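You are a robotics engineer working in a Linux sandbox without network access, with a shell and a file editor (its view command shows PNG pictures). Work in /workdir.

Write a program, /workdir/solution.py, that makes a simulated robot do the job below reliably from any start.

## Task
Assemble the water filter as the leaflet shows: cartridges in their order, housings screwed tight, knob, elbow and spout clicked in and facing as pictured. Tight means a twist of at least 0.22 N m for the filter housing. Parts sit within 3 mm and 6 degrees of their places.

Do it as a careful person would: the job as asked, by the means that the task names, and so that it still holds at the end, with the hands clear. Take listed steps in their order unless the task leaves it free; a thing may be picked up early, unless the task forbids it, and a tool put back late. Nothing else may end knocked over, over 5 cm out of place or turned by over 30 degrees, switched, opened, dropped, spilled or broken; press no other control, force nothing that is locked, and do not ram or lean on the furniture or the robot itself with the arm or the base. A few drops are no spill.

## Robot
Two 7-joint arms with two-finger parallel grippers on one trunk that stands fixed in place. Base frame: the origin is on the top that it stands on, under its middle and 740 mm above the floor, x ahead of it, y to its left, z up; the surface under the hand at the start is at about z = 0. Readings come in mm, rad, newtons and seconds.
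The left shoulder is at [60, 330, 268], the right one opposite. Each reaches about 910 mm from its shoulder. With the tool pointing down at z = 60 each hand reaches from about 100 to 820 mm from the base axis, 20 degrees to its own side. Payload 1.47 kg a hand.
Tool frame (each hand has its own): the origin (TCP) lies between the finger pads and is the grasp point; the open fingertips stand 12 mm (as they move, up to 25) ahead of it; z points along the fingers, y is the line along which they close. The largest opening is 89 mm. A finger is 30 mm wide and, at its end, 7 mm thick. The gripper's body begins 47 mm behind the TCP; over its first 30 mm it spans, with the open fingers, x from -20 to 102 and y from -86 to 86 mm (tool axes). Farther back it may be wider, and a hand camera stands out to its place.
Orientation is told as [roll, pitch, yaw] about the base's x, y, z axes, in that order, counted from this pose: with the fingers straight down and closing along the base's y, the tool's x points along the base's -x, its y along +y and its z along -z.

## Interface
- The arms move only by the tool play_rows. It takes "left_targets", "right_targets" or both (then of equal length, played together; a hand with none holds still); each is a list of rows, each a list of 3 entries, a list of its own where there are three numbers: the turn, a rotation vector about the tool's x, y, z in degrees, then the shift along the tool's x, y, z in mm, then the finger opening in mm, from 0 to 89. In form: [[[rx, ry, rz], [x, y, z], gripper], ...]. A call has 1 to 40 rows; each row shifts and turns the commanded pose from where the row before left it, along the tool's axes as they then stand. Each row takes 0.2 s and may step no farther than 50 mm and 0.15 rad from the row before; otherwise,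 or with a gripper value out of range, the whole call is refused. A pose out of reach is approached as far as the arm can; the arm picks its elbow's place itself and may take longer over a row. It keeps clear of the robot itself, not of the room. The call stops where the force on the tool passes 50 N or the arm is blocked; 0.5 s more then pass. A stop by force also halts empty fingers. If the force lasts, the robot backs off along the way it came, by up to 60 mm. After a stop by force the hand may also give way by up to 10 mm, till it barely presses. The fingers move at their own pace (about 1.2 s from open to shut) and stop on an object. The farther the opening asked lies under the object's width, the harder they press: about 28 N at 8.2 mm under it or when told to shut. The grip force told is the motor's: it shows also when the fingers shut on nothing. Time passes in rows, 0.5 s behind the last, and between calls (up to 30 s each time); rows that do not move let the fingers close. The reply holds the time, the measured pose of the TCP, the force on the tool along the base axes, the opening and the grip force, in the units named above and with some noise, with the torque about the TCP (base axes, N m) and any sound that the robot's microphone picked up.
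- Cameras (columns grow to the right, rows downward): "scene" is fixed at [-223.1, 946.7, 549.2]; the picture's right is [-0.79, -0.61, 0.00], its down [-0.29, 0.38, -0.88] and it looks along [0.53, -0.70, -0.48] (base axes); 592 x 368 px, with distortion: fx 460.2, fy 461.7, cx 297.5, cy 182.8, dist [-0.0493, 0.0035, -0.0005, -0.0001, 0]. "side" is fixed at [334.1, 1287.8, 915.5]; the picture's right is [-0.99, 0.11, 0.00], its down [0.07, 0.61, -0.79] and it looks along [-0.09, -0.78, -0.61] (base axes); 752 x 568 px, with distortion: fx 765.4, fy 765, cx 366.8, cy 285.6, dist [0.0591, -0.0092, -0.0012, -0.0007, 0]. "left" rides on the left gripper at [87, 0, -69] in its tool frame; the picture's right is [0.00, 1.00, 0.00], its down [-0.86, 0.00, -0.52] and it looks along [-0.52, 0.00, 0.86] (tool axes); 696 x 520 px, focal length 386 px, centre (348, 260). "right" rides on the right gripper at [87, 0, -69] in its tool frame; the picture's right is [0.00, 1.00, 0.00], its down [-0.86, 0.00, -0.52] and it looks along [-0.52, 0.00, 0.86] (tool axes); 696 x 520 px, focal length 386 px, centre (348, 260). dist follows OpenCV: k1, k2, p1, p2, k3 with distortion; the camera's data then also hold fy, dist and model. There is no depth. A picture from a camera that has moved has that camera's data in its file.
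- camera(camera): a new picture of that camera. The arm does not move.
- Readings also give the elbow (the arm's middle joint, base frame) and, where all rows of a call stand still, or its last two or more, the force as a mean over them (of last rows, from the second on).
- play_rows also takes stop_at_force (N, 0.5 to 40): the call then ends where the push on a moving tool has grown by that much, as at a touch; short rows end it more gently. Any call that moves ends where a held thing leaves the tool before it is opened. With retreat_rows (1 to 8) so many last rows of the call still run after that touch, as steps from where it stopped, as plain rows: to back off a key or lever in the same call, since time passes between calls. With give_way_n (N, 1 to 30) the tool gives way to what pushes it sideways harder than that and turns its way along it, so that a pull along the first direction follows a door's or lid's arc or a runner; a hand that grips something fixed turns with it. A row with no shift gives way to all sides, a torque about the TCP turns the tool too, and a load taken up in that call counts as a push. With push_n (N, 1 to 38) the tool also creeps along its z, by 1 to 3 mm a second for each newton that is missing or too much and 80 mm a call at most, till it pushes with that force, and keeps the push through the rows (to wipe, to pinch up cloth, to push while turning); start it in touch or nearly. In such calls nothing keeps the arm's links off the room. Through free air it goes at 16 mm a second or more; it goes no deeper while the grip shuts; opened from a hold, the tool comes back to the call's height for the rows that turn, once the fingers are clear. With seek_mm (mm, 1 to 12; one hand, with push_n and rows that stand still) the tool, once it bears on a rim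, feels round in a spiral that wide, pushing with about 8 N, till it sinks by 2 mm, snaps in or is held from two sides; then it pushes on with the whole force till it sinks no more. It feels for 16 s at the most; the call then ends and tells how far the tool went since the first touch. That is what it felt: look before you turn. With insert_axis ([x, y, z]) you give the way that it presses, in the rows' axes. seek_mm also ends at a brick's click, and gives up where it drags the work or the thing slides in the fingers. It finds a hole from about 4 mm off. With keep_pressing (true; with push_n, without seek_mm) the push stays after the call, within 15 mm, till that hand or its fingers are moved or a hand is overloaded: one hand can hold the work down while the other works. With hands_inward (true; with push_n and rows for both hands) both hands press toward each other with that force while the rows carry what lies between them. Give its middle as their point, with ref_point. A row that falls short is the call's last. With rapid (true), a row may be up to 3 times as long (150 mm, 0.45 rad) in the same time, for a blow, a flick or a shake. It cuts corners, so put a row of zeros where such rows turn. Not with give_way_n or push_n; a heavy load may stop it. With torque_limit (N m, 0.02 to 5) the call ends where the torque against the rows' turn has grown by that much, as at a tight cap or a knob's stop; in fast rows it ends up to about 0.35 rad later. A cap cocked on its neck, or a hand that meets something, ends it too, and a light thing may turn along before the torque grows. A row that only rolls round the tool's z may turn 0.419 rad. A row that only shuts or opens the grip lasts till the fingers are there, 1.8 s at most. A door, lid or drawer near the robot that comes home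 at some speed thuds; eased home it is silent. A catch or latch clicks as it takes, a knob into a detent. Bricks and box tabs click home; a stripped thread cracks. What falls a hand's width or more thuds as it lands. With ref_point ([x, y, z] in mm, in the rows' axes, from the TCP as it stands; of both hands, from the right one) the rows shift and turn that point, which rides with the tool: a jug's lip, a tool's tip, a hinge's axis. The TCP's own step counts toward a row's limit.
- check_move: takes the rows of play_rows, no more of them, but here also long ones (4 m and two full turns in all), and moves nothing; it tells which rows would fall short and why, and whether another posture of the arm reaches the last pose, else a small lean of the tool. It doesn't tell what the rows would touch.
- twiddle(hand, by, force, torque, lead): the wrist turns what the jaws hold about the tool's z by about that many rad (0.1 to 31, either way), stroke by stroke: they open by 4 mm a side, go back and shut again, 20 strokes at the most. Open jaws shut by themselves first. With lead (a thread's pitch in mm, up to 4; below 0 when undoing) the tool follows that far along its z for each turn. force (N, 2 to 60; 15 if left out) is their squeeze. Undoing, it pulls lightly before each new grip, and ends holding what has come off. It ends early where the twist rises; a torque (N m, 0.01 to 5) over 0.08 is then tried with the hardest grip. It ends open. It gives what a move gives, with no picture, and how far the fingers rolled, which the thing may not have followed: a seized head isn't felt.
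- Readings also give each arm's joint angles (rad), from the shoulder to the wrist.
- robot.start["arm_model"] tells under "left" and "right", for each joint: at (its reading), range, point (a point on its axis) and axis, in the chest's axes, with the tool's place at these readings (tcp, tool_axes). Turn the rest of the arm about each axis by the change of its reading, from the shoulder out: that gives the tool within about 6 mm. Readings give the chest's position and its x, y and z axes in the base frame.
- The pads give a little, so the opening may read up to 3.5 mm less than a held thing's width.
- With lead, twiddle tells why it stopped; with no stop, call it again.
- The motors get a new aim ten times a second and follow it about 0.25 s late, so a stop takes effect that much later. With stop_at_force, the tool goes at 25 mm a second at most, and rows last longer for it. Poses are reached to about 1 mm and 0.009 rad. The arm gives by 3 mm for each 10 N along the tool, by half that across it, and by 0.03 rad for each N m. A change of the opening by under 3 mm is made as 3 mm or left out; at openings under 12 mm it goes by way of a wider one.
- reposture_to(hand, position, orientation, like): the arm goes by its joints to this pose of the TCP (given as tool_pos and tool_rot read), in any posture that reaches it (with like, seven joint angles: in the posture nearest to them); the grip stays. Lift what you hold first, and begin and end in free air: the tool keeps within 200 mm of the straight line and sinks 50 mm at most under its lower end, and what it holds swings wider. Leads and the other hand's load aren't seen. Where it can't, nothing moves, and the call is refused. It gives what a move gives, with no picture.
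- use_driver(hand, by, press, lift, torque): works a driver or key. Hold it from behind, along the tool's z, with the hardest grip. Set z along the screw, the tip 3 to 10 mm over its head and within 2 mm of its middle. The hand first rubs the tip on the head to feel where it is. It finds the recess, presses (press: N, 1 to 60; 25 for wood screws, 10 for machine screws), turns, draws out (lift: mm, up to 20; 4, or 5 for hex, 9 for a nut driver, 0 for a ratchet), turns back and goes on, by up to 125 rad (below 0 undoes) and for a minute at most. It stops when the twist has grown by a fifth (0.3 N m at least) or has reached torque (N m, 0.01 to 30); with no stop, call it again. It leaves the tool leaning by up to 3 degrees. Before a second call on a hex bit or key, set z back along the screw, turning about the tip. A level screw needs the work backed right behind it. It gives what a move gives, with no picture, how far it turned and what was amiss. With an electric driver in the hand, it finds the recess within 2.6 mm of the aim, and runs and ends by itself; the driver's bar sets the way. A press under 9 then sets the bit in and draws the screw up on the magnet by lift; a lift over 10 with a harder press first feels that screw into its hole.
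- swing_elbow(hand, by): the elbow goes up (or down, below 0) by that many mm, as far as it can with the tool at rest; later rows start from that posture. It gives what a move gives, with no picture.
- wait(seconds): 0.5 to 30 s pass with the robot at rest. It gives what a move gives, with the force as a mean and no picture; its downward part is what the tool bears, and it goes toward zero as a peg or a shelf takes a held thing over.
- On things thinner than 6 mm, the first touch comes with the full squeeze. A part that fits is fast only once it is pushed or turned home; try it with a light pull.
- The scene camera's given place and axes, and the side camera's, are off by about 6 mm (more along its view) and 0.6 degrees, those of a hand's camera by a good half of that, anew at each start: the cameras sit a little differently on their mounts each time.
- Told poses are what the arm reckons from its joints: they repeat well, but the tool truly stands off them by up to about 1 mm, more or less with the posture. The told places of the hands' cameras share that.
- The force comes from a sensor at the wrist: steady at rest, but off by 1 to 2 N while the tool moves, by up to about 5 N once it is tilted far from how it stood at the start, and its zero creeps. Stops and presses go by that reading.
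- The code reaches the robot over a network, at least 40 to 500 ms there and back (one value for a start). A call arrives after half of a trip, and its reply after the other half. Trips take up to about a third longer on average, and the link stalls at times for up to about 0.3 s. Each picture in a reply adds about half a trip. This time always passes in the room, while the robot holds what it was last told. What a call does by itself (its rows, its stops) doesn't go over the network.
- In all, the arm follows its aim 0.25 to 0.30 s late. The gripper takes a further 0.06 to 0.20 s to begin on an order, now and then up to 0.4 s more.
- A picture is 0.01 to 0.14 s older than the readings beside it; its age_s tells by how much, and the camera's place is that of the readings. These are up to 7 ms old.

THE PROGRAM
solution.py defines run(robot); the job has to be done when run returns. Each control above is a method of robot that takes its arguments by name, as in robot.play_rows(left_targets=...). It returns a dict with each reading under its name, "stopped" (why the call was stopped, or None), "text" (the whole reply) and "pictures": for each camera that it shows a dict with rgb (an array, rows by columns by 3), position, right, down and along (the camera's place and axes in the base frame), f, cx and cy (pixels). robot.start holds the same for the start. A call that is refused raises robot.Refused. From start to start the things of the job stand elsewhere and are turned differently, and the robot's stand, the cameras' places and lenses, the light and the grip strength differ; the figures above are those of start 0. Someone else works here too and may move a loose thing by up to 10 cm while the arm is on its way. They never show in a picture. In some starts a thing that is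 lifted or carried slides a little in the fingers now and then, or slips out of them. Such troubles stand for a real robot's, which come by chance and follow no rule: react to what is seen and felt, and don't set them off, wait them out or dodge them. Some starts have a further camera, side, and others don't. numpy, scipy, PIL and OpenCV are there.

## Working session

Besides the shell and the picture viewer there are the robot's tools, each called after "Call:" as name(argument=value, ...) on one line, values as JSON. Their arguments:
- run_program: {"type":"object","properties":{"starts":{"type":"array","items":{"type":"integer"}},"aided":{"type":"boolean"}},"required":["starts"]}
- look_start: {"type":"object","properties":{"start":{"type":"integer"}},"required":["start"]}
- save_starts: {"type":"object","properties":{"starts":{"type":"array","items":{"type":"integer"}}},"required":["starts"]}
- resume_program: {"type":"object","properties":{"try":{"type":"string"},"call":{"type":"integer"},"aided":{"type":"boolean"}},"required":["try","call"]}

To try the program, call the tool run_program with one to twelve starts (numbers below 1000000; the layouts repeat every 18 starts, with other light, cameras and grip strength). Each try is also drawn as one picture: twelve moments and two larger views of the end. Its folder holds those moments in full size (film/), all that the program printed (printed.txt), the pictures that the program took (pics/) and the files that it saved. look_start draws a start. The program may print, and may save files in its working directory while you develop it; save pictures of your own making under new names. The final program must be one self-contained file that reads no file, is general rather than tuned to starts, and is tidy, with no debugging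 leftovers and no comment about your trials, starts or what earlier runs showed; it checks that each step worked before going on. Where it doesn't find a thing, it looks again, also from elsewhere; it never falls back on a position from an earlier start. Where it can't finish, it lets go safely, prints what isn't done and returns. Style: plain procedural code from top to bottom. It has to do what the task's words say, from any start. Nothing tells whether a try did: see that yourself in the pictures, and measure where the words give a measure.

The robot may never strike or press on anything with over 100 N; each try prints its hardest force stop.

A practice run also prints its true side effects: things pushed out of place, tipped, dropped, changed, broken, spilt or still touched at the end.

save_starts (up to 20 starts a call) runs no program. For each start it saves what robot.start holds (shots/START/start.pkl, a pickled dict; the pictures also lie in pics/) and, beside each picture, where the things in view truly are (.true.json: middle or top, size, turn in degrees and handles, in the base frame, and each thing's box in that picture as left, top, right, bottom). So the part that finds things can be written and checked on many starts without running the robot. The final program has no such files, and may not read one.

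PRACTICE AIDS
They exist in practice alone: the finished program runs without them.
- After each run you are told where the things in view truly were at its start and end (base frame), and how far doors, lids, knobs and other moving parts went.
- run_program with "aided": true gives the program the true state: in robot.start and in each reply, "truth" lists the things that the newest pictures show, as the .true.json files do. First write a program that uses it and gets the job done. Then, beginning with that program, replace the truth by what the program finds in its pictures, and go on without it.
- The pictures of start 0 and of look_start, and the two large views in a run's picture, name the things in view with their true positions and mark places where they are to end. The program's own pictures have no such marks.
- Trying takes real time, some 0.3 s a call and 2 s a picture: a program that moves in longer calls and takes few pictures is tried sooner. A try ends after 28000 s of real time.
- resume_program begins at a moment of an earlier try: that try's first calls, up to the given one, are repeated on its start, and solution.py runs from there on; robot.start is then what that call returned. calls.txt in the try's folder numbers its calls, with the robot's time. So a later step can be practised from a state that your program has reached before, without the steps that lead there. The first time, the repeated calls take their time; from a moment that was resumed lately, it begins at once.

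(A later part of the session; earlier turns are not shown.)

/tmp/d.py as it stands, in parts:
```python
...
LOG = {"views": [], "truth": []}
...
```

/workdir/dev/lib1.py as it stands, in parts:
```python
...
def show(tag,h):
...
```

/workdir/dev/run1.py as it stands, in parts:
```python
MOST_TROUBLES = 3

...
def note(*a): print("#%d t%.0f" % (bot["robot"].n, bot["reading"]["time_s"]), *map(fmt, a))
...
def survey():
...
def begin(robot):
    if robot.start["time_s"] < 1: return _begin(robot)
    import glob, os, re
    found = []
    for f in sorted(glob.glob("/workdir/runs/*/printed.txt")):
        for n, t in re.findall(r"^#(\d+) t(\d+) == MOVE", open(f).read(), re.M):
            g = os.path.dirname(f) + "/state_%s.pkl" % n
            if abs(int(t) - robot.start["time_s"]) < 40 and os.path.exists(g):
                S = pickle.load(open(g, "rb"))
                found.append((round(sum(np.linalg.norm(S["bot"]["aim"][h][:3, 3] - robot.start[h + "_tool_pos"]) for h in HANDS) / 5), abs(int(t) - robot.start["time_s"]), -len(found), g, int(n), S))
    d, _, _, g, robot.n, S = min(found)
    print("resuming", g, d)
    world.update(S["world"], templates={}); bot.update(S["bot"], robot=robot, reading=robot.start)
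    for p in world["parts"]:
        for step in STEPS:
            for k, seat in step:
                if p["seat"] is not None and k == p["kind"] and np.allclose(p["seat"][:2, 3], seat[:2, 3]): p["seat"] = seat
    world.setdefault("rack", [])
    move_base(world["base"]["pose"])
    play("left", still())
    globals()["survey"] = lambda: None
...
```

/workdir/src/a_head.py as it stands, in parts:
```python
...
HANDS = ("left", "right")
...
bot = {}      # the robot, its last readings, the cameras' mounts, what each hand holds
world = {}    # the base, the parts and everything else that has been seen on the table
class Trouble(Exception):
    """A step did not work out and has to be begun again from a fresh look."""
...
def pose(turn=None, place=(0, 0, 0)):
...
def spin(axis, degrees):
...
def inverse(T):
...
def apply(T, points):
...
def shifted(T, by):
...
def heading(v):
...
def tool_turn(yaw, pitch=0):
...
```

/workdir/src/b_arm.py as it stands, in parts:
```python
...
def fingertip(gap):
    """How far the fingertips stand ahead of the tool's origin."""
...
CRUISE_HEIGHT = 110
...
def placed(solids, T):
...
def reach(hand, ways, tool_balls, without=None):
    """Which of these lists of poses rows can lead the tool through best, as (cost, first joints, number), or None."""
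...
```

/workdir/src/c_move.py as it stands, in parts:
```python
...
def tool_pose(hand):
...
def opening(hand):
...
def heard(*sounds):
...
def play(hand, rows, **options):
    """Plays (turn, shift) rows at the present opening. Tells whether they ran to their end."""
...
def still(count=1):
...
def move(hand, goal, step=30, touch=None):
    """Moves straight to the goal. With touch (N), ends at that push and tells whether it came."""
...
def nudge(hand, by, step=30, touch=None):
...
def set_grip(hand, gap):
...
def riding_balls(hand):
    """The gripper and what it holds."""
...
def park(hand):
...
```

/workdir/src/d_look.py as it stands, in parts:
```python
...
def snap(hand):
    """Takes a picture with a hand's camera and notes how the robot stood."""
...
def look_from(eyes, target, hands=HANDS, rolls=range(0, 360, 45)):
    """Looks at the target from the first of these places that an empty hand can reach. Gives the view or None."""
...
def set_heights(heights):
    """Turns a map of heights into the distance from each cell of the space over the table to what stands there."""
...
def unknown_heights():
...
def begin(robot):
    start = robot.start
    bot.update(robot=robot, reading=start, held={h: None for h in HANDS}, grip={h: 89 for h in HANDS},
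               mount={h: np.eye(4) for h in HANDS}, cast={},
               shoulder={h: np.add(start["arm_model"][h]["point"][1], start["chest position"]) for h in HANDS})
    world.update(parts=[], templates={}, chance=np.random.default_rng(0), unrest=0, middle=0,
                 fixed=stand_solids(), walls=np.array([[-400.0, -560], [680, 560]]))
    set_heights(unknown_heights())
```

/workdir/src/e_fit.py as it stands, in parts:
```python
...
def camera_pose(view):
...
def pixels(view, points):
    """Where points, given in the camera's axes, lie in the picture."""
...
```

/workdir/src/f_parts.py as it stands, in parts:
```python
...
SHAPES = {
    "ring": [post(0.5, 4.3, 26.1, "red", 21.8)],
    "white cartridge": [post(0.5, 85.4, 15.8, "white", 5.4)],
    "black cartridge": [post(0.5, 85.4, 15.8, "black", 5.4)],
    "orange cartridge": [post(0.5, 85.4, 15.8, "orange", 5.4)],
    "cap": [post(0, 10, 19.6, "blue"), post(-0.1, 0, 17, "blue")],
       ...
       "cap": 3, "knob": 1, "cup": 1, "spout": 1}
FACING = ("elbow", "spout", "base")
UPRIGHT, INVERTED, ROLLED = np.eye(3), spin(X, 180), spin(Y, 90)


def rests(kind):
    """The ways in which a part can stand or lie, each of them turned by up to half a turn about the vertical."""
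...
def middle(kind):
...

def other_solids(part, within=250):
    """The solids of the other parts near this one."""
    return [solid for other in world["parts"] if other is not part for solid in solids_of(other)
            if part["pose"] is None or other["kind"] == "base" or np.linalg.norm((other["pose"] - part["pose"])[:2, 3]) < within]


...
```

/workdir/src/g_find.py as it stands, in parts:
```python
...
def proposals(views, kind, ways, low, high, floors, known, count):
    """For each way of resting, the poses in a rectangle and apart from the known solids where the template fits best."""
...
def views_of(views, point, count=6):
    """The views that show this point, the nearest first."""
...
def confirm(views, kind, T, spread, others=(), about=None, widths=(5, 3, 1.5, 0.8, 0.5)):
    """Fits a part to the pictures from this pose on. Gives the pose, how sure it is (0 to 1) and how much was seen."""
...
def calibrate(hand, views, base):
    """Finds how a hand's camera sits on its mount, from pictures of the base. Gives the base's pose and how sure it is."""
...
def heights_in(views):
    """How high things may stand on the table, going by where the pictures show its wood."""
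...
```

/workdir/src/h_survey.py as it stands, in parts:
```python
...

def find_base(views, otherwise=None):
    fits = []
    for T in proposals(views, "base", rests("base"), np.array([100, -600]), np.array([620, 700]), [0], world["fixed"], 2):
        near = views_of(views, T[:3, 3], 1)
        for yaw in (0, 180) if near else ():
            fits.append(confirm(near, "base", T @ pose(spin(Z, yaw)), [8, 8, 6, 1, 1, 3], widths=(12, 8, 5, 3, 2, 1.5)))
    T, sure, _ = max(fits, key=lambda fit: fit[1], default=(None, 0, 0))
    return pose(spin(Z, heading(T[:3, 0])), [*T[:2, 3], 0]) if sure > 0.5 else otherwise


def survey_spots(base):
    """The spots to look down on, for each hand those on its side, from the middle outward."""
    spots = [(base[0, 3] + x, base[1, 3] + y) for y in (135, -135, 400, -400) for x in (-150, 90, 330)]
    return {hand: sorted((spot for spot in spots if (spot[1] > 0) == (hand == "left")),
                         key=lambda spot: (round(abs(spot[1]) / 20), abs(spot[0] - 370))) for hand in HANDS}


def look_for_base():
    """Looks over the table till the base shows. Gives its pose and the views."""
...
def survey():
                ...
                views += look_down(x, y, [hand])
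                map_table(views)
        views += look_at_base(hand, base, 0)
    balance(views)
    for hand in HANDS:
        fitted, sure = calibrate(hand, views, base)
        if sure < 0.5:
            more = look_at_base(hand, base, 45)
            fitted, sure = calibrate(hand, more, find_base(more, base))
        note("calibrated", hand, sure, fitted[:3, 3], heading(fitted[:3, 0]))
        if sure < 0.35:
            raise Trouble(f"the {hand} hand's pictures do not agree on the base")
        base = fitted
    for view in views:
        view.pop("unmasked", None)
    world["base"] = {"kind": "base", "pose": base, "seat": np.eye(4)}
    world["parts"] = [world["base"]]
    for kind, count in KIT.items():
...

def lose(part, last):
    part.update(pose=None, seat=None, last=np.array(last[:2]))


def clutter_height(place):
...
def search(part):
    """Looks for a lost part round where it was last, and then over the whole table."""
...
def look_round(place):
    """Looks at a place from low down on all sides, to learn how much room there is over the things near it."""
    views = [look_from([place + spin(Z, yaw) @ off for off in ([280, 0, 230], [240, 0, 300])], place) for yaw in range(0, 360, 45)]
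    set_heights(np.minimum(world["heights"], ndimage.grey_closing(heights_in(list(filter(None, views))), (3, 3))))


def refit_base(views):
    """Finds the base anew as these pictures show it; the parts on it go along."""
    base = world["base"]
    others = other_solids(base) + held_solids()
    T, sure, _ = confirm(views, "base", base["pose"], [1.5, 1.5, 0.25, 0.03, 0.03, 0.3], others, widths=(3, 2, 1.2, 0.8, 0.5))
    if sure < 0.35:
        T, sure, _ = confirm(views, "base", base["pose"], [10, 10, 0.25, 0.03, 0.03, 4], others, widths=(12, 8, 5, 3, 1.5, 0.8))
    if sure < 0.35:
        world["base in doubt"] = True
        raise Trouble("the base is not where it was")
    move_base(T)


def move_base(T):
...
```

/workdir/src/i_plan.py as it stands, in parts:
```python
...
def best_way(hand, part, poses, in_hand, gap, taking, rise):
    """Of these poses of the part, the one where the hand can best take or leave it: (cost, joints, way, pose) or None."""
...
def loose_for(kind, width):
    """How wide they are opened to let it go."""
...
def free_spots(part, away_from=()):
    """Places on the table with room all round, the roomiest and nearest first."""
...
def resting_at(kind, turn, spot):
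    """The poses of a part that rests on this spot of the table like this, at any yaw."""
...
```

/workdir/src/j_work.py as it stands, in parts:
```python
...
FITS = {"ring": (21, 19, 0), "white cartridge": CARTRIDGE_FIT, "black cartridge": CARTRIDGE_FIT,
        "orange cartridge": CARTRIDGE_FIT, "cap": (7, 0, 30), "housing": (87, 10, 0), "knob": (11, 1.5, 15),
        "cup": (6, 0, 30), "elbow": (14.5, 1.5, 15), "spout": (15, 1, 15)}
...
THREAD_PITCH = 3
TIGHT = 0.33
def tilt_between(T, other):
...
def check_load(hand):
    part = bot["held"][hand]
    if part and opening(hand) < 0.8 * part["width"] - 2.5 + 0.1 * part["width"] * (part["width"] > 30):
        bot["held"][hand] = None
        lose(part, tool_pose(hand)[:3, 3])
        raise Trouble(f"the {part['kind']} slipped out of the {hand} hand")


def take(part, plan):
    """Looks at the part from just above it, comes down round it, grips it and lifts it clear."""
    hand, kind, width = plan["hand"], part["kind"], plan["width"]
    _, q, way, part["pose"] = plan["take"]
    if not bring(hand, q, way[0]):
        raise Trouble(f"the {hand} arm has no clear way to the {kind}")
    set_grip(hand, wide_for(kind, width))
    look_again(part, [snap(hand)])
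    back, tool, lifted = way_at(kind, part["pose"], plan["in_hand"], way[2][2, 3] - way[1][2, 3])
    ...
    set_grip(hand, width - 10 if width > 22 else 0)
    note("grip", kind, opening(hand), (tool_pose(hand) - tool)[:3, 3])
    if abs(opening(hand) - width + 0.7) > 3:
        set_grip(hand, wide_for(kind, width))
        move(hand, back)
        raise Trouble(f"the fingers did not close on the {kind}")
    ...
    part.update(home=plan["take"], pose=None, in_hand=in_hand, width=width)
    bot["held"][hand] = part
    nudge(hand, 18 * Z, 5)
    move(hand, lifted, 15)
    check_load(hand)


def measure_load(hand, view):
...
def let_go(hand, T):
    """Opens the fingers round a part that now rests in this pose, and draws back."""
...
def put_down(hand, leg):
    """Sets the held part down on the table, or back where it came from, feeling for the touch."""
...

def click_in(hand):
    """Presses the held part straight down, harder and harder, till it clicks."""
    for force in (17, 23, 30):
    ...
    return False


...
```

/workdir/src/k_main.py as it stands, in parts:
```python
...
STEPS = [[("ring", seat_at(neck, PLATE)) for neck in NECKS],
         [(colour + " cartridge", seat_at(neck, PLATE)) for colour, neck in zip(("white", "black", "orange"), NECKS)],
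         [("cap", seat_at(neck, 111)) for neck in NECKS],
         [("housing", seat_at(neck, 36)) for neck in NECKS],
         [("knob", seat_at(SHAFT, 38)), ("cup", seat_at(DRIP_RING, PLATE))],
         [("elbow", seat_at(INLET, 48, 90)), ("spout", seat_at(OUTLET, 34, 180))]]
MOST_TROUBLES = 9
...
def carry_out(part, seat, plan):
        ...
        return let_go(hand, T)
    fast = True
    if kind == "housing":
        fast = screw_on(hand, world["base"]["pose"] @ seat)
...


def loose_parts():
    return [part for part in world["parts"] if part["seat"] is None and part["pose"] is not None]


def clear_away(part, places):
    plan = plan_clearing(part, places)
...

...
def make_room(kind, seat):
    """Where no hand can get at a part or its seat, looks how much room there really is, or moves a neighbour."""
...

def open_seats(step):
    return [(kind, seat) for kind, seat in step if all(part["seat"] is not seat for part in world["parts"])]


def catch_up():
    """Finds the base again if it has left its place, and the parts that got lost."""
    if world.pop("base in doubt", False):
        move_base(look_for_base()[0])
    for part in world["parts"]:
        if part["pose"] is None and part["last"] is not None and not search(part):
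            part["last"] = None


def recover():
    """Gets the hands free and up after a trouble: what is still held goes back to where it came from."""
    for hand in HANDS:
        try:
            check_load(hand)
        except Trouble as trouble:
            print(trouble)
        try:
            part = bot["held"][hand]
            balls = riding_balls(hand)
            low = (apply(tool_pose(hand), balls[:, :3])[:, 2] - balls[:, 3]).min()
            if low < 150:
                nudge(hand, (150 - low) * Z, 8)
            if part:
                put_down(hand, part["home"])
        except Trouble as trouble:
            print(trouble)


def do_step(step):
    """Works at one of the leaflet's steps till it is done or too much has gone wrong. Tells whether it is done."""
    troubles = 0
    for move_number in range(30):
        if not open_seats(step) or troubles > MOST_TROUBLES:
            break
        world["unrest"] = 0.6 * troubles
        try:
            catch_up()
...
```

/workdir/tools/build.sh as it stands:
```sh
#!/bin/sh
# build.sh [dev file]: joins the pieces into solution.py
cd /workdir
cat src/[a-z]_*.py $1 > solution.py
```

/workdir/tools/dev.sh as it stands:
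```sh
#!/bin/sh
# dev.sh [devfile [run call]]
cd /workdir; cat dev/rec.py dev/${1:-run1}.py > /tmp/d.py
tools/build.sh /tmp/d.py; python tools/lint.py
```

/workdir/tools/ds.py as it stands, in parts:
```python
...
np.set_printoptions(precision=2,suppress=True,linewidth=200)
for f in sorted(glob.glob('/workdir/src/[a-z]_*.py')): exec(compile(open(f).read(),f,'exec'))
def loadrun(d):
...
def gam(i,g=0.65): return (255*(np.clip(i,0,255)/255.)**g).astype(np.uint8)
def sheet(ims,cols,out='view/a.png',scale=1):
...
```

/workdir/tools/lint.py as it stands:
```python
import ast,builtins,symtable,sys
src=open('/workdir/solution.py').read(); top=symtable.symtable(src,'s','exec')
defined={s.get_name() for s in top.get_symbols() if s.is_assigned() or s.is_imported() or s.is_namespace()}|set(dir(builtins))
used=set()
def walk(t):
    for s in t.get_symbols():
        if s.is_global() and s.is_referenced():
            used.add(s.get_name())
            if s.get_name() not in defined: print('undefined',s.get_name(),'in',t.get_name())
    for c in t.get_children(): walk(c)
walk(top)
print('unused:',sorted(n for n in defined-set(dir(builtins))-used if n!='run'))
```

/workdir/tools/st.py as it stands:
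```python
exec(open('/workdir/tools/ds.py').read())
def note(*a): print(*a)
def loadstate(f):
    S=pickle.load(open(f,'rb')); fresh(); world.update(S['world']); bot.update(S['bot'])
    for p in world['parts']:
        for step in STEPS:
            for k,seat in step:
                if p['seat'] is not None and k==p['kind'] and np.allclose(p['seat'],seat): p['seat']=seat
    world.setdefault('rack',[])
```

View /workdir/runs/024_start15/film.png

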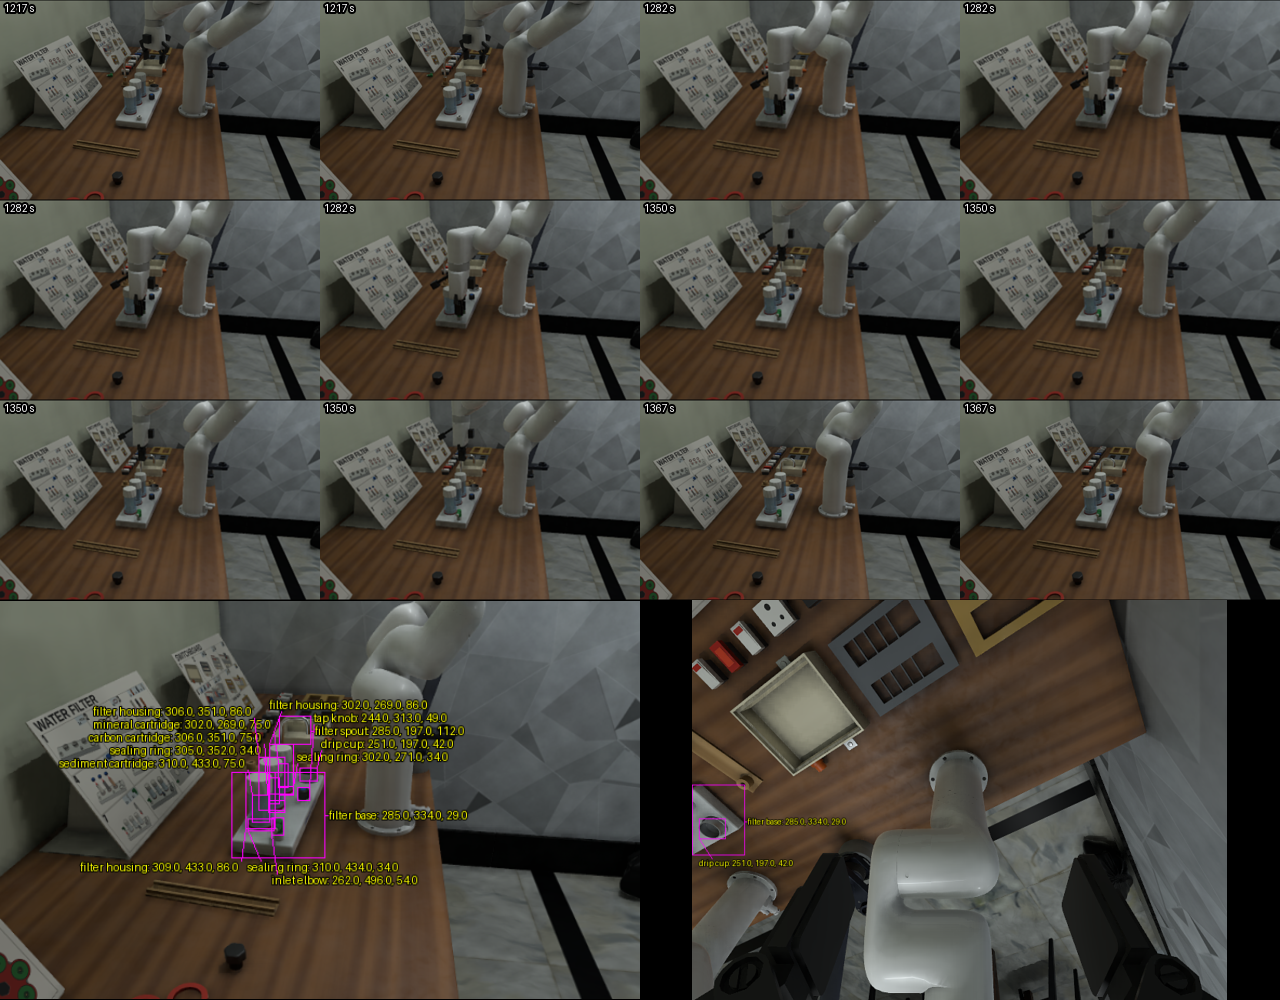

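```bash
cd /workdir && cat > /tmp/k.py <<'E'
exec(open('/workdir/tools/st.py').read())
ims=[]
for run in ('021_start15','021_start0'):
    loadstate(sorted(glob.glob('/workdir/runs/%s/state_*.pkl'%run))[0]); L=loadrun('/workdir/runs/'+run)
    vs=[v for v in L['views'] if v['tag']=='knob']
    for v in (vs[1],vs[2]) if run=='021_start15' else (vs[1],):
        p=pixels(v,apply(inverse(camera_pose(v))@v['tool'],[0,0,20]))
        ims.append(cv2.resize(gam(cv2.getRectSubPix(v['rgb'],(150,150),(float(p[0]),float(p[1]))),0.5),None,fx=3.4,fy=3.4,interpolation=cv2.INTER_CUBIC))
sheet(ims,3)
E
python /tmp/k.py; cat tools/leaf.py | head -20; ls view/*.png; cat start0/pics/000_side.json | head -c 600; ls shots | head -30
```

```text
import cv2,sys,numpy as np
d=sys.argv[1]
ims=[cv2.resize(cv2.imread(f'{d}/leaf{i}.png')[::-1,::-1],None,fx=1.4,fy=1.4,interpolation=cv2.INTER_CUBIC) for i in (1,2,4,3)]
cv2.imwrite('view/a.png',np.vstack([np.hstack(ims[:2]),np.hstack(ims[2:])]))
cv2.imwrite('view/b.png',cv2.resize(cv2.imread(f'{d}/leaf0.png')[::-1,::-1],None,fx=2.2,fy=2.2,interpolation=cv2.INTER_CUBIC))
view/a.png
view/a0.png
view/a1.png
view/b.png
view/c.png
{"position": [334.1, 1287.8, 915.5], "right": [-0.994, 0.1096, 0.0], "down": [0.0673, 0.6109, -0.7889], "along": [-0.0864, -0.7841, -0.6146], "f": 765.4, "cx": 366.8, "cy": 285.6, "fy": 765.0, "dist": [0.0591, -0.0092, -0.0012, -0.0007, 0], "model": "radial", "age_s": 0.053}0
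1
10
11
12
13
14
15
16
17
2
3
4
5
6
7
8
9
```

View /workdir/view/a.png

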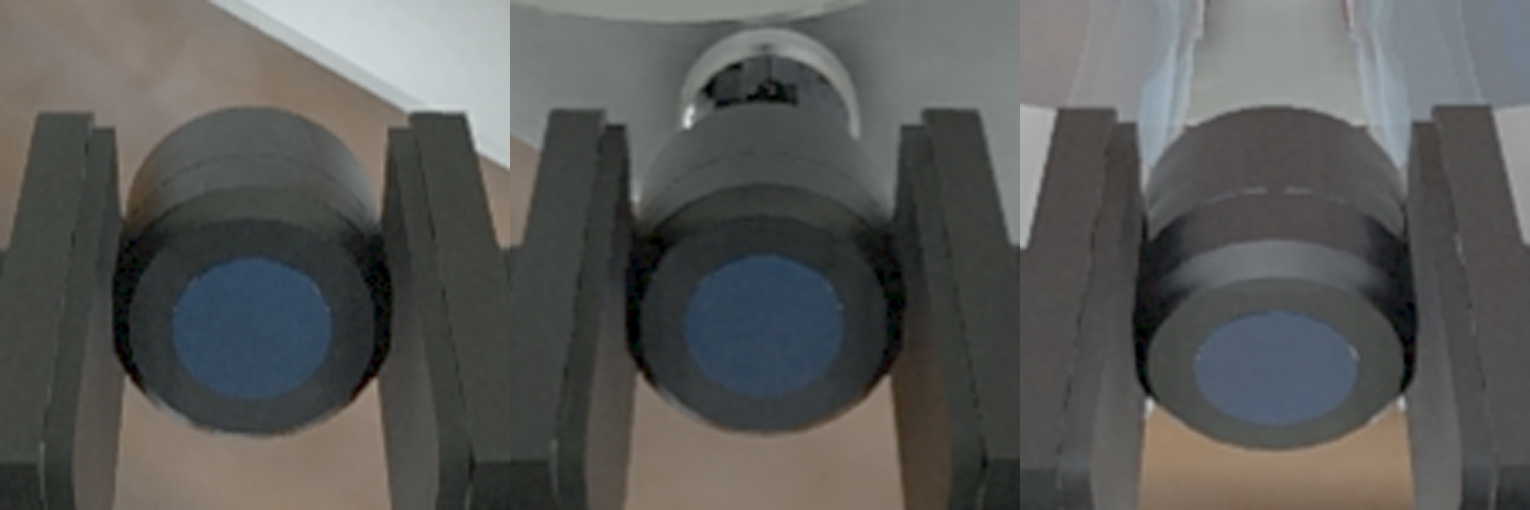

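```bash
cd /workdir && cat > tools/t22.py <<'E'
exec(open('/workdir/tools/st.py').read())
for run,st,a,b in (('021_start15',524,710,744),('021_start9',500,688,720)):
    loadstate('/workdir/runs/%s/state_%d.pkl'%(run,st)); L=loadrun('/workdir/runs/'+run); move_base(world['base']['pose'])
    views=[v for v in L['views'] if a<v['call']<=b]; B=world['base']['pose']; print(run,len(views),B[:3,3],heading(B[:3,0]))
    for T in proposals(views, "base", rests("base"), np.array([100, -600]), np.array([620, 700]), [0], world["fixed"], 2):
        for yaw in (0,180):
            T0=T@pose(spin(Z,yaw)); near=views_of(views,T[:3,3],1)
            others=[s for p in world['parts'][1:] if p['seat'] is not None for s in placed(SHAPES[p['kind']],T0@p['seat'])]
            r=[confirm(near,'base',T0,[8,8,6,1,1,3],o,widths=(12,8,5,3,2,1.5)) for o in ((),others)]
            print('  ',T0[:3,3],round(heading(T0[:3,0])),[(x[0][:3,3],round(x[1],2)) for x in r])
E
python tools/t22.py
```

```text
021_start15 9 [285.64 334.32   0.07] -2.5368788418727153
   [297.5 337.5   0. ] 176 [(array([300.02, 334.31,   2.2 ]), np.float64(0.23)), (array([299.79, 334.32,   3.67]), np.float64(0.39))]
   [297.5 337.5   0. ] -4 [(array([293.95, 334.29,  -6.54]), np.float64(0.26)), (array([297.63, 334.29,  -0.34]), np.float64(0.56))]
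   [287.5 377.5   0. ] 176 [(array([290.67, 375.99,   5.4 ]), np.float64(0.09)), (array([287.37, 379.5 ,   3.92]), np.float64(0.04))]
   [287.5 377.5   0. ] -4 [(array([287.75, 378.05,  -0.04]), np.float64(0.11)), (array([287.5 , 374.52,  -0.29]), np.float64(0.07))]
   [297.5 347.5   0. ] -4 [(array([293.78, 341.05,  -2.92]), np.float64(0.2)), (array([292.14, 345.13,   3.92]), np.float64(0.23))]
   [297.5 347.5   0. ] 176 [(array([296.86, 344.89,  -1.41]), np.float64(0.17)), (array([292.81, 344.55,  -3.58]), np.float64(0.23))]
   [287.5 372.5   0. ] -4 [(array([287.43, 371.19,  -0.09]), np.float64(0.11)), (array([287.1 , 365.39,  -0.24]), np.float64(0.1))]
   [287.5 372.5   0. ] 176 [(array([290.64, 375.31,   4.9 ]), np.float64(0.09)), (array([287.52, 379.57,   3.78]), np.float64(0.06))]
021_start9 9 [313.18 138.43   0.13] 3.1149761347220153
   [307.5 137.5   0. ] 4 [(array([311.68, 128.6 ,  -8.67]), np.float64(0.17)), (array([313.52, 135.49,   0.9 ]), np.float64(0.7))]
   [307.5 137.5   0. ] -176 [(array([312.75, 137.07,  -2.66]), np.float64(0.24)), (array([313.2 , 135.81,  -0.2 ]), np.float64(0.33))]
   [587.5 137.5   0. ] 0 [(array([590.65, 135.12,  -4.65]), np.float64(0.28)), (array([593.87, 136.45,  -0.66]), np.float64(0.58))]
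   [587.5 137.5   0. ] 180 [(array([594.04, 135.83,  -5.65]), np.float64(0.38)), (array([593.87, 136.51,  -0.22]), np.float64(0.48))]
   [307.5 137.5   0. ] -176 [(array([312.75, 137.07,  -2.66]), np.float64(0.24)), (array([313.2 , 135.81,  -0.2 ]), np.float64(0.33))]
   [307.5 137.5   0. ] 4 [(array([311.68, 128.6 ,  -8.67]), np.float64(0.17)), (array([313.52, 135.49,   0.9 ]), np.float64(0.7))]
   [587.5 137.5   0. ] 180 [(array([594.04, 135.83,  -5.65]), np.float64(0.38)), (array([593.87, 136.51,  -0.22]), np.float64(0.48))]
   [587.5 137.5   0. ] 0 [(array([590.65, 135.12,  -4.65]), np.float64(0.28)), (array([593.87, 136.45,  -0.66]), np.float64(0.58))]
```

```bash
cd /workdir && cat > tools/ed.py <<'E'
def sub(f,a,b,n=1):
    f='/workdir/src/'+f+'.py'; s=open(f).read(); assert s.count(a)==n,(f,a,s.count(a)); open(f,'w').write(s.replace(a,b))
def between(f,a,b,new):
    f='/workdir/src/'+f+'.py'; s=open(f).read(); i=s.index(a); j=s.index(b,i) if b else len(s); open(f,'w').write(s[:i]+new+s[j:])
E
python - <<'E'
exec(open('/workdir/tools/ed.py').read())
between('h_survey','def find_base(','def survey_spots','''def views_round(place, eyes, yaws):
    """Pictures of a place from these sides, each from the first of these offsets that a hand can reach."""
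    return list(filter(None, (look_from([place + spin(Z, yaw) @ eye for eye in eyes], place) for yaw in yaws)))


def close_views(place):
    return views_round(place, ([170, 0, 260], [110, 0, 310]), (45, 135, 225, 315))


def find_base(views, low=(100, -600), high=(620, 700), count=1):
    """The base's pose in a rectangle, fitted to so many of the nearest views; None if it does not show."""
    fits = []
    for T, yaw in product(proposals(views, "base", rests("base"), np.array(low), high, [0], world["fixed"], 2), (0, 180)):
        T = T @ pose(spin(Z, yaw))
        on_it = [solid for part in fitted_parts() for solid in placed(SHAPES[part["kind"]], T @ part["seat"])]
        near = views_of(views, T[:3, 3], count)
        if near:
            fits.append(confirm(near, "base", T, [8, 8, 6, 1, 1, 3], on_it, widths=(12, 8, 5, 3, 2, 1.5)))
    T, sure, _ = max(fits, key=lambda fit: fit[1], default=(None, 0, 0))
    return pose(spin(Z, heading(T[:3, 0])), [*T[:2, 3], 0]) if sure > 0.5 else None


''')
sub('h_survey','''            fitted, sure = calibrate(hand, more, find_base(more, base))
''','''            again = find_base(more)
            fitted, sure = calibrate(hand, more, base if again is None else again)
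''')
sub('h_survey','''    views = [look_from([place + spin(Z, yaw) @ off for off in ([280, 0, 230], [240, 0, 300])], place) for yaw in range(0, 360, 45)]
    set_heights(np.minimum(world["heights"], ndimage.grey_closing(heights_in(list(filter(None, views))), (3, 3))))
''','''    views = views_round(place, ([280, 0, 230], [240, 0, 300]), range(0, 360, 45))
    set_heights(np.minimum(world["heights"], ndimage.grey_closing(heights_in(views), (3, 3))))
''')
sub('h_survey','''def lose(part, last):
    part.update(pose=None, seat=None, last=np.array(last[:2]))
''','''def lose(part, last):
    part.update(pose=None, seat=None, last=np.array(last[:2]))
    world["in doubt"] = True
''')
sub('h_survey','''        world["base in doubt"] = True
''','''        world["in doubt"] = True
''')
sub('f_parts','''def other_solids(''','''def fitted_parts():
    return [part for part in world["parts"] if part["seat"] is not None and part["kind"] != "base"]


def loose_parts():
    return [part for part in world["parts"] if part["seat"] is None and part["pose"] is not None]


def other_solids(''')
between('k_main','def loose_parts','def clear_away','')

sub('j_work','''    bot["held"][hand] = part
    nudge(hand, 18 * Z, 5)
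''','''    bot["held"][hand] = part
    if part.pop("threaded", False):
        twist(hand, -26, 0.6)
        set_grip(hand, width - 10)
    nudge(hand, 18 * Z, 5)
''')
sub('j_work','''def take(part, plan):''','''def twist(hand, by, torque):
    """Turns a housing along its thread by so many rad. Tells whether the twist rose to this torque (N m)."""
    bot["reading"] = bot["robot"].twiddle(hand=hand, by=by, force=20, torque=torque, lead=float(np.sign(by)) * THREAD_PITCH)
    bot["grip"][hand] = opening(hand)
    note("  twiddle", tool_pose(hand)[:3, 3], " ".join(bot["reading"]["text"].split("\\n")[-3:]).split("]]")[-1])
    return "rose to the torque" in bot["reading"]["text"]


def take(part, plan):''')
between('j_work','def click_in(',None,'''def click_in(hand, tool):
    """Presses the held part straight down, harder and harder, till it clicks or a light pull shows that it is fast."""
    for force in (17, 23, 30):
        play(hand, still(4), push_n=force, insert_axis=(-tool_pose(hand)[2, :3]).tolist())
        note("  press", force, (tool_pose(hand) - tool)[:3, 3], bot["reading"][hand + "_ft_force"], heard("snap", "click"))
        if heard("snap", "click"):
            return
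    move(hand, tool, 1)
    if not nudge(hand, 8 * Z, 1, touch=4):
        raise Trouble(f"the {bot['held'][hand]['kind']} does not click in")
    move(hand, tool, 1)


def screw_on(hand, seat):
    """Takes a new grip on the housing, square to its neck, and turns it. Tells whether it came tight."""
    bot["held"][hand]["threaded"] = True
    set_grip(hand, 62)
    height = seat[2, 3] + FITS["housing"][1] + 70 + fingertip(51)
    move(hand, pose(tool_turn(heading(-tool_pose(hand)[:3, 0])), [*seat[:2, 3], height]), 3)
    return any(twist(hand, 22, TIGHT) for attempt in range(3))


def is_seated(part, seat, views, leeway=1):
    """Whether the pictures show the part in its seat. Its pose becomes what they show."""
    kind, T = part["kind"], world["base"]["pose"] @ seat
    fit, sure, _ = confirm(views, kind, T, [1, 1, 2, 2, 2, 4], other_solids(part), widths=(3, 1.5, 0.8, 0.5))
    off = np.linalg.norm(apply(fit - T, middle(kind)))
    turned = np.degrees(np.arccos(np.clip(fit[:3, 0] @ T[:3, 0], -1, 1))) if kind in FACING else 0
    note("seated?", kind, len(views), sure, apply(fit - T, middle(kind)), tilt_between(fit, T), turned)
    good = sure > 0.35 and off < 2.3 * leeway and max(tilt_between(fit, T), turned) < 4.5 * leeway
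    part["pose"] = T if good else fit
    return good


def shows_seated(part, seat, hand):
    """Checks a part just fitted by a picture from where the hand stands and, in doubt, by more from round about."""
    views = [snap(hand)]
    refit_base(views)
    if is_seated(part, seat, views):
        return True
    views += close_views(apply(world["base"]["pose"] @ seat, middle(part["kind"])))
    refit_base(views)
    return is_seated(part, seat, views, 3 if part["kind"] in CLICKING else 1.1)
''')
sub('f_parts','''FACING = ("elbow", "spout", "base")
''','''FACING = ("elbow", "spout", "base")
CLICKING = ("knob", "elbow", "spout")
''')
between('k_main','    fast = True\n','def clear_away','''    if kind in CLICKING:
        click_in(hand, tool_pose(hand))
    tight = kind != "housing" or screw_on(hand, world["base"]["pose"] @ seat)
    let_go(hand, T)
    set_grip(hand, 89)
    if not tight:
        raise Trouble("the housing does not come tight")
    part["seat"] = seat
    if not shows_seated(part, seat, hand):
        part["seat"] = None
        raise Trouble(f"the {kind} is not home")


''')
between('k_main','def open_seats(',None,'''def open_seats(step):
    return [(kind, seat) for kind, seat in step if all(part["seat"] is not seat for part in world["parts"])]


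def inspect():
    """Looks at the base from four sides, to see where it stands and whether the parts that show on it are still home."""
    place = world["base"]["pose"][:3, 3]
    views = close_views(place + 50 * Z)
    try:
        refit_base(views)
    except Trouble:
        base = find_base(views, place[:2] - 200, place[:2] + 200, 4)
        move_base(look_for_base()[0] if base is None else base)
        views = close_views(world["base"]["pose"][:3, 3] + 50 * Z)
        refit_base(views)
    covered = [part["seat"][:2, 3].tolist() for part in fitted_parts() if part["kind"] == "housing"]
    for part in fitted_parts():
        if part["seat"][:2, 3].tolist() not in covered and not is_seated(part, part["seat"], views, 1.1):
            more = close_views(apply(world["base"]["pose"] @ part["seat"], middle(part["kind"])))
            if not is_seated(part, part["seat"], more, 3 if part["kind"] in CLICKING else 1.1):
                print(f"the {part['kind']} has left its seat")
                part["seat"] = None
    world["in doubt"] = False


def catch_up():
    """After something has dropped or moved, checks the work so far and finds the parts that got lost."""
    if world["in doubt"]:
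        inspect()
    for part in world["parts"]:
        if part["pose"] is None and part["last"] is not None and not search(part):
            part["last"] = None


def draw_up(hand):
    """Lifts a hand, with what it holds, over the things on the table."""
    balls = riding_balls(hand)
    low = (apply(tool_pose(hand), balls[:, :3])[:, 2] - balls[:, 3]).min()
    if low < 150:
        nudge(hand, (150 - low) * Z, 8)


def places_to_leave(hand):
    """Ways to put the held part back where it came from, or else on a free spot."""
    part = bot["held"][hand]
    kind, gap = part["kind"], loose_for(part["kind"], part["width"])
    turns = [turn for turn in rests(kind) if kind not in FACING or abs(turn[2, 2]) < 0.5]
    elsewhere = (best_way(hand, part, resting_at(kind, turn, spot), part["in_hand"], gap, False, CRUISE_HEIGHT + 10)
                 for turn, spot in product(turns, free_spots(part)))
    return chain([part["home"]], filter(None, elsewhere))


def recover(hand):
    """Gets a hand free and up after a trouble."""
    for leg in islice(places_to_leave(hand), 4) if bot["held"][hand] else [None]:
        try:
            draw_up(hand)
            check_load(hand)
            if bot["held"][hand]:
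                put_down(hand, leg)
            return
        except Trouble as trouble:
            print(trouble)


def assemble():
    """Makes move after move for the first of the leaflet's steps that is not done, till none is left or too much goes wrong."""
    troubles = np.zeros(len(STEPS), int)
    for move_number in range(120):
        number = next((k for k, step in enumerate(STEPS) if open_seats(step)), -1)
        if troubles[number] > MOST_TROUBLES or any(bot["held"].values()):
            return
        world["unrest"] = 0.6 * troubles[number]
        seats = open_seats(STEPS[number])
        try:
            if world["in doubt"] or not seats:
                catch_up()
                if not any(map(open_seats, STEPS)):
                    return
            elif not any(advance(kind, seat) for kind, seat in seats):
                make_room(*seats[0])
        except Trouble as trouble:
            print(trouble)
            troubles[number] += 1
            for hand in HANDS:
                recover(hand)


def withdraw(hand):
    """Lowers what the hand still holds till it rests, lets go, and parks the arm."""
    if bot["held"][hand]:
        nudge(hand, -tool_pose(hand)[2, 3] * Z, 4, touch=3)
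        let_go(hand, tool_pose(hand) @ bot["held"][hand]["in_hand"])
    park(hand)


def run(robot):
    begin(robot)
    for attempt in range(2):
        try:
            survey()
            assemble()
            break
        except Trouble as trouble:
            print(trouble)
    for hand in HANDS:
        try:
            withdraw(hand)
        except Trouble as trouble:
            print(trouble)
    left = [kind for step in STEPS for kind, _ in open_seats(step)]
    print("Not in place: " + ", ".join(left) if left else "The water filter is assembled.")
''')
sub('k_main','''    """After something has dropped or moved, checks the work so far and finds the parts that got lost."""
    if world["in doubt"]:
        inspect()
''','''    """Checks the work so far, and finds the parts that got lost."""
    inspect()
''')
sub('d_look','''    set_heights(unknown_heights())
''','''    world["in doubt"] = False
    set_heights(unknown_heights())
''')
E
cat >> dev/run1.py <<'E'
_advance = advance
def advance(kind, seat):
    k = next(k for k, step in enumerate(STEPS) if open_seats(step))
    if INSPECT and k != LOG.setdefault("step", k):
        LOG["step"] = k; LOG["tag"] = "inspect"; note("== INSPECT"); inspect()
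    return _advance(kind, seat)
INSPECT = True
E
sed -i 's/    world.setdefault("rack", \[\])/    world.setdefault("rack", []); world.setdefault("in doubt", False)/' dev/run1.py; sed -i 's/^MOST_TROUBLES = 3/MOST_TROUBLES = 4/' dev/run1.py; tools/dev.sh; sed -n 45,75p src/k_main.py
```

```text
unused: ['time']


def plan_laying(part, seat, spots):
    """A move that lays the part on its side on one of these spots, turned so that it can be stood up from there."""
    turns = [spin(X, 90), spin(X, -90)] if part["kind"] in FACING else [ROLLED] * (part["kind"] != "ring")
    for spot, turn in product(spots, turns):
        plans = [plan_move(part, [T]) for T in resting_at(part["kind"], turn, spot)[::2]]
        plan = best_with_sequel(part, plans, lambda: plan_fitting(part, seat) or plan_standing(part, seat, [spot]))
        if plan:
            return plan
    return None


def plan_clearing(part, away_from):
    """A move that takes a part out of the way, to rest as it does now."""
    turn = max(rests(part["kind"]), key=lambda rest: rest[2] @ part["pose"][2, :3])
    spots = [] if part["kind"] in FACING and turn[2, 2] > 0.5 else free_spots(part, away_from)
    return next(filter(None, (plan_move(part, resting_at(part["kind"], turn, spot)) for spot in spots)), None)


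def carry_out(part, seat, plan):
    """Takes the part and leaves it as planned. In its seat, it is made fast and checked."""
    hand, kind = plan["hand"], part["kind"]
    part["moves"] += 1
    take(part, plan)
    if plan["end"] == "table":
        return put_down(hand, plan["leave"])
    T = put_on_base(hand, plan["leave"])
    if plan["end"] == "socket":
        return let_go(hand, T)
    if kind in CLICKING:
```

```bash
cd /workdir && python - <<'E'
exec(open('/workdir/tools/ed.py').read())
sub('k_main','''    covered = [part["seat"][:2, 3].tolist() for part in fitted_parts() if part["kind"] == "housing"]
    for part in fitted_parts():
        if part["seat"][:2, 3].tolist() not in covered and not is_seated(part, part["seat"], views, 1.1):
''','''    housed = [part["seat"][1, 3] for part in fitted_parts() if part["kind"] == "housing"]
    for part in fitted_parts():
        shown = part["kind"] == "housing" or part["seat"][1, 3] not in housed
        if shown and not is_seated(part, part["seat"], views, 1.1):
''')
sub('k_main','''    world["in doubt"] = False


def catch_up():
    """Checks the work so far, and finds the parts that got lost."""
    inspect()
    for part in world["parts"]:
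        if part["pose"] is None and part["last"] is not None and not search(part):
            part["last"] = None
''','''    return views


def fell_into_place(part, views):
    """Whether a lost part has dropped just where it was to go. One that is not screwed or clicked is then home."""
    loose = part["kind"] in ("housing", *CLICKING)
    for step in STEPS:
        for kind, seat in open_seats(step):
            if kind == part["kind"] and is_seated(part, shifted(seat, loose * FITS[kind][1] * Z), views):
                part["seat"] = None if loose else seat
                return True
    part["pose"] = None
    return False


def catch_up():
    """Checks the work so far, and finds the parts that got lost."""
    views = inspect()
    world["in doubt"] = False
    for part in world["parts"]:
        if part["pose"] is None and part["last"] is not None and not fell_into_place(part, views) and not search(part):
            part["last"] = None
''')
sub('j_work','''    if part and opening(hand) < 0.8 * part["width"] - 2.5 + 0.1 * part["width"] * (part["width"] > 30):
''','''    if part and not part["width"] - max(4.5, 0.15 * part["width"]) < opening(hand) < part["width"] + 6:
''')
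E
python - <<'E'
f='/workdir/dev/run1.py'; s=open(f).read()
s=s.replace('''note("== INSPECT"); inspect()
''','''note("== INSPECT"); views = inspect()
        for step in STEPS[k:k + 1]:
            for kk, st in step:
                note("EMPTY"); is_seated({"kind": kk, "pose": None}, shifted(st, (kk in ("housing", *CLICKING)) * FITS[kk][1] * Z), views)
''')
open(f,'w').write(s)
E
tools/dev.sh
```

```text
unused: ['time']
```

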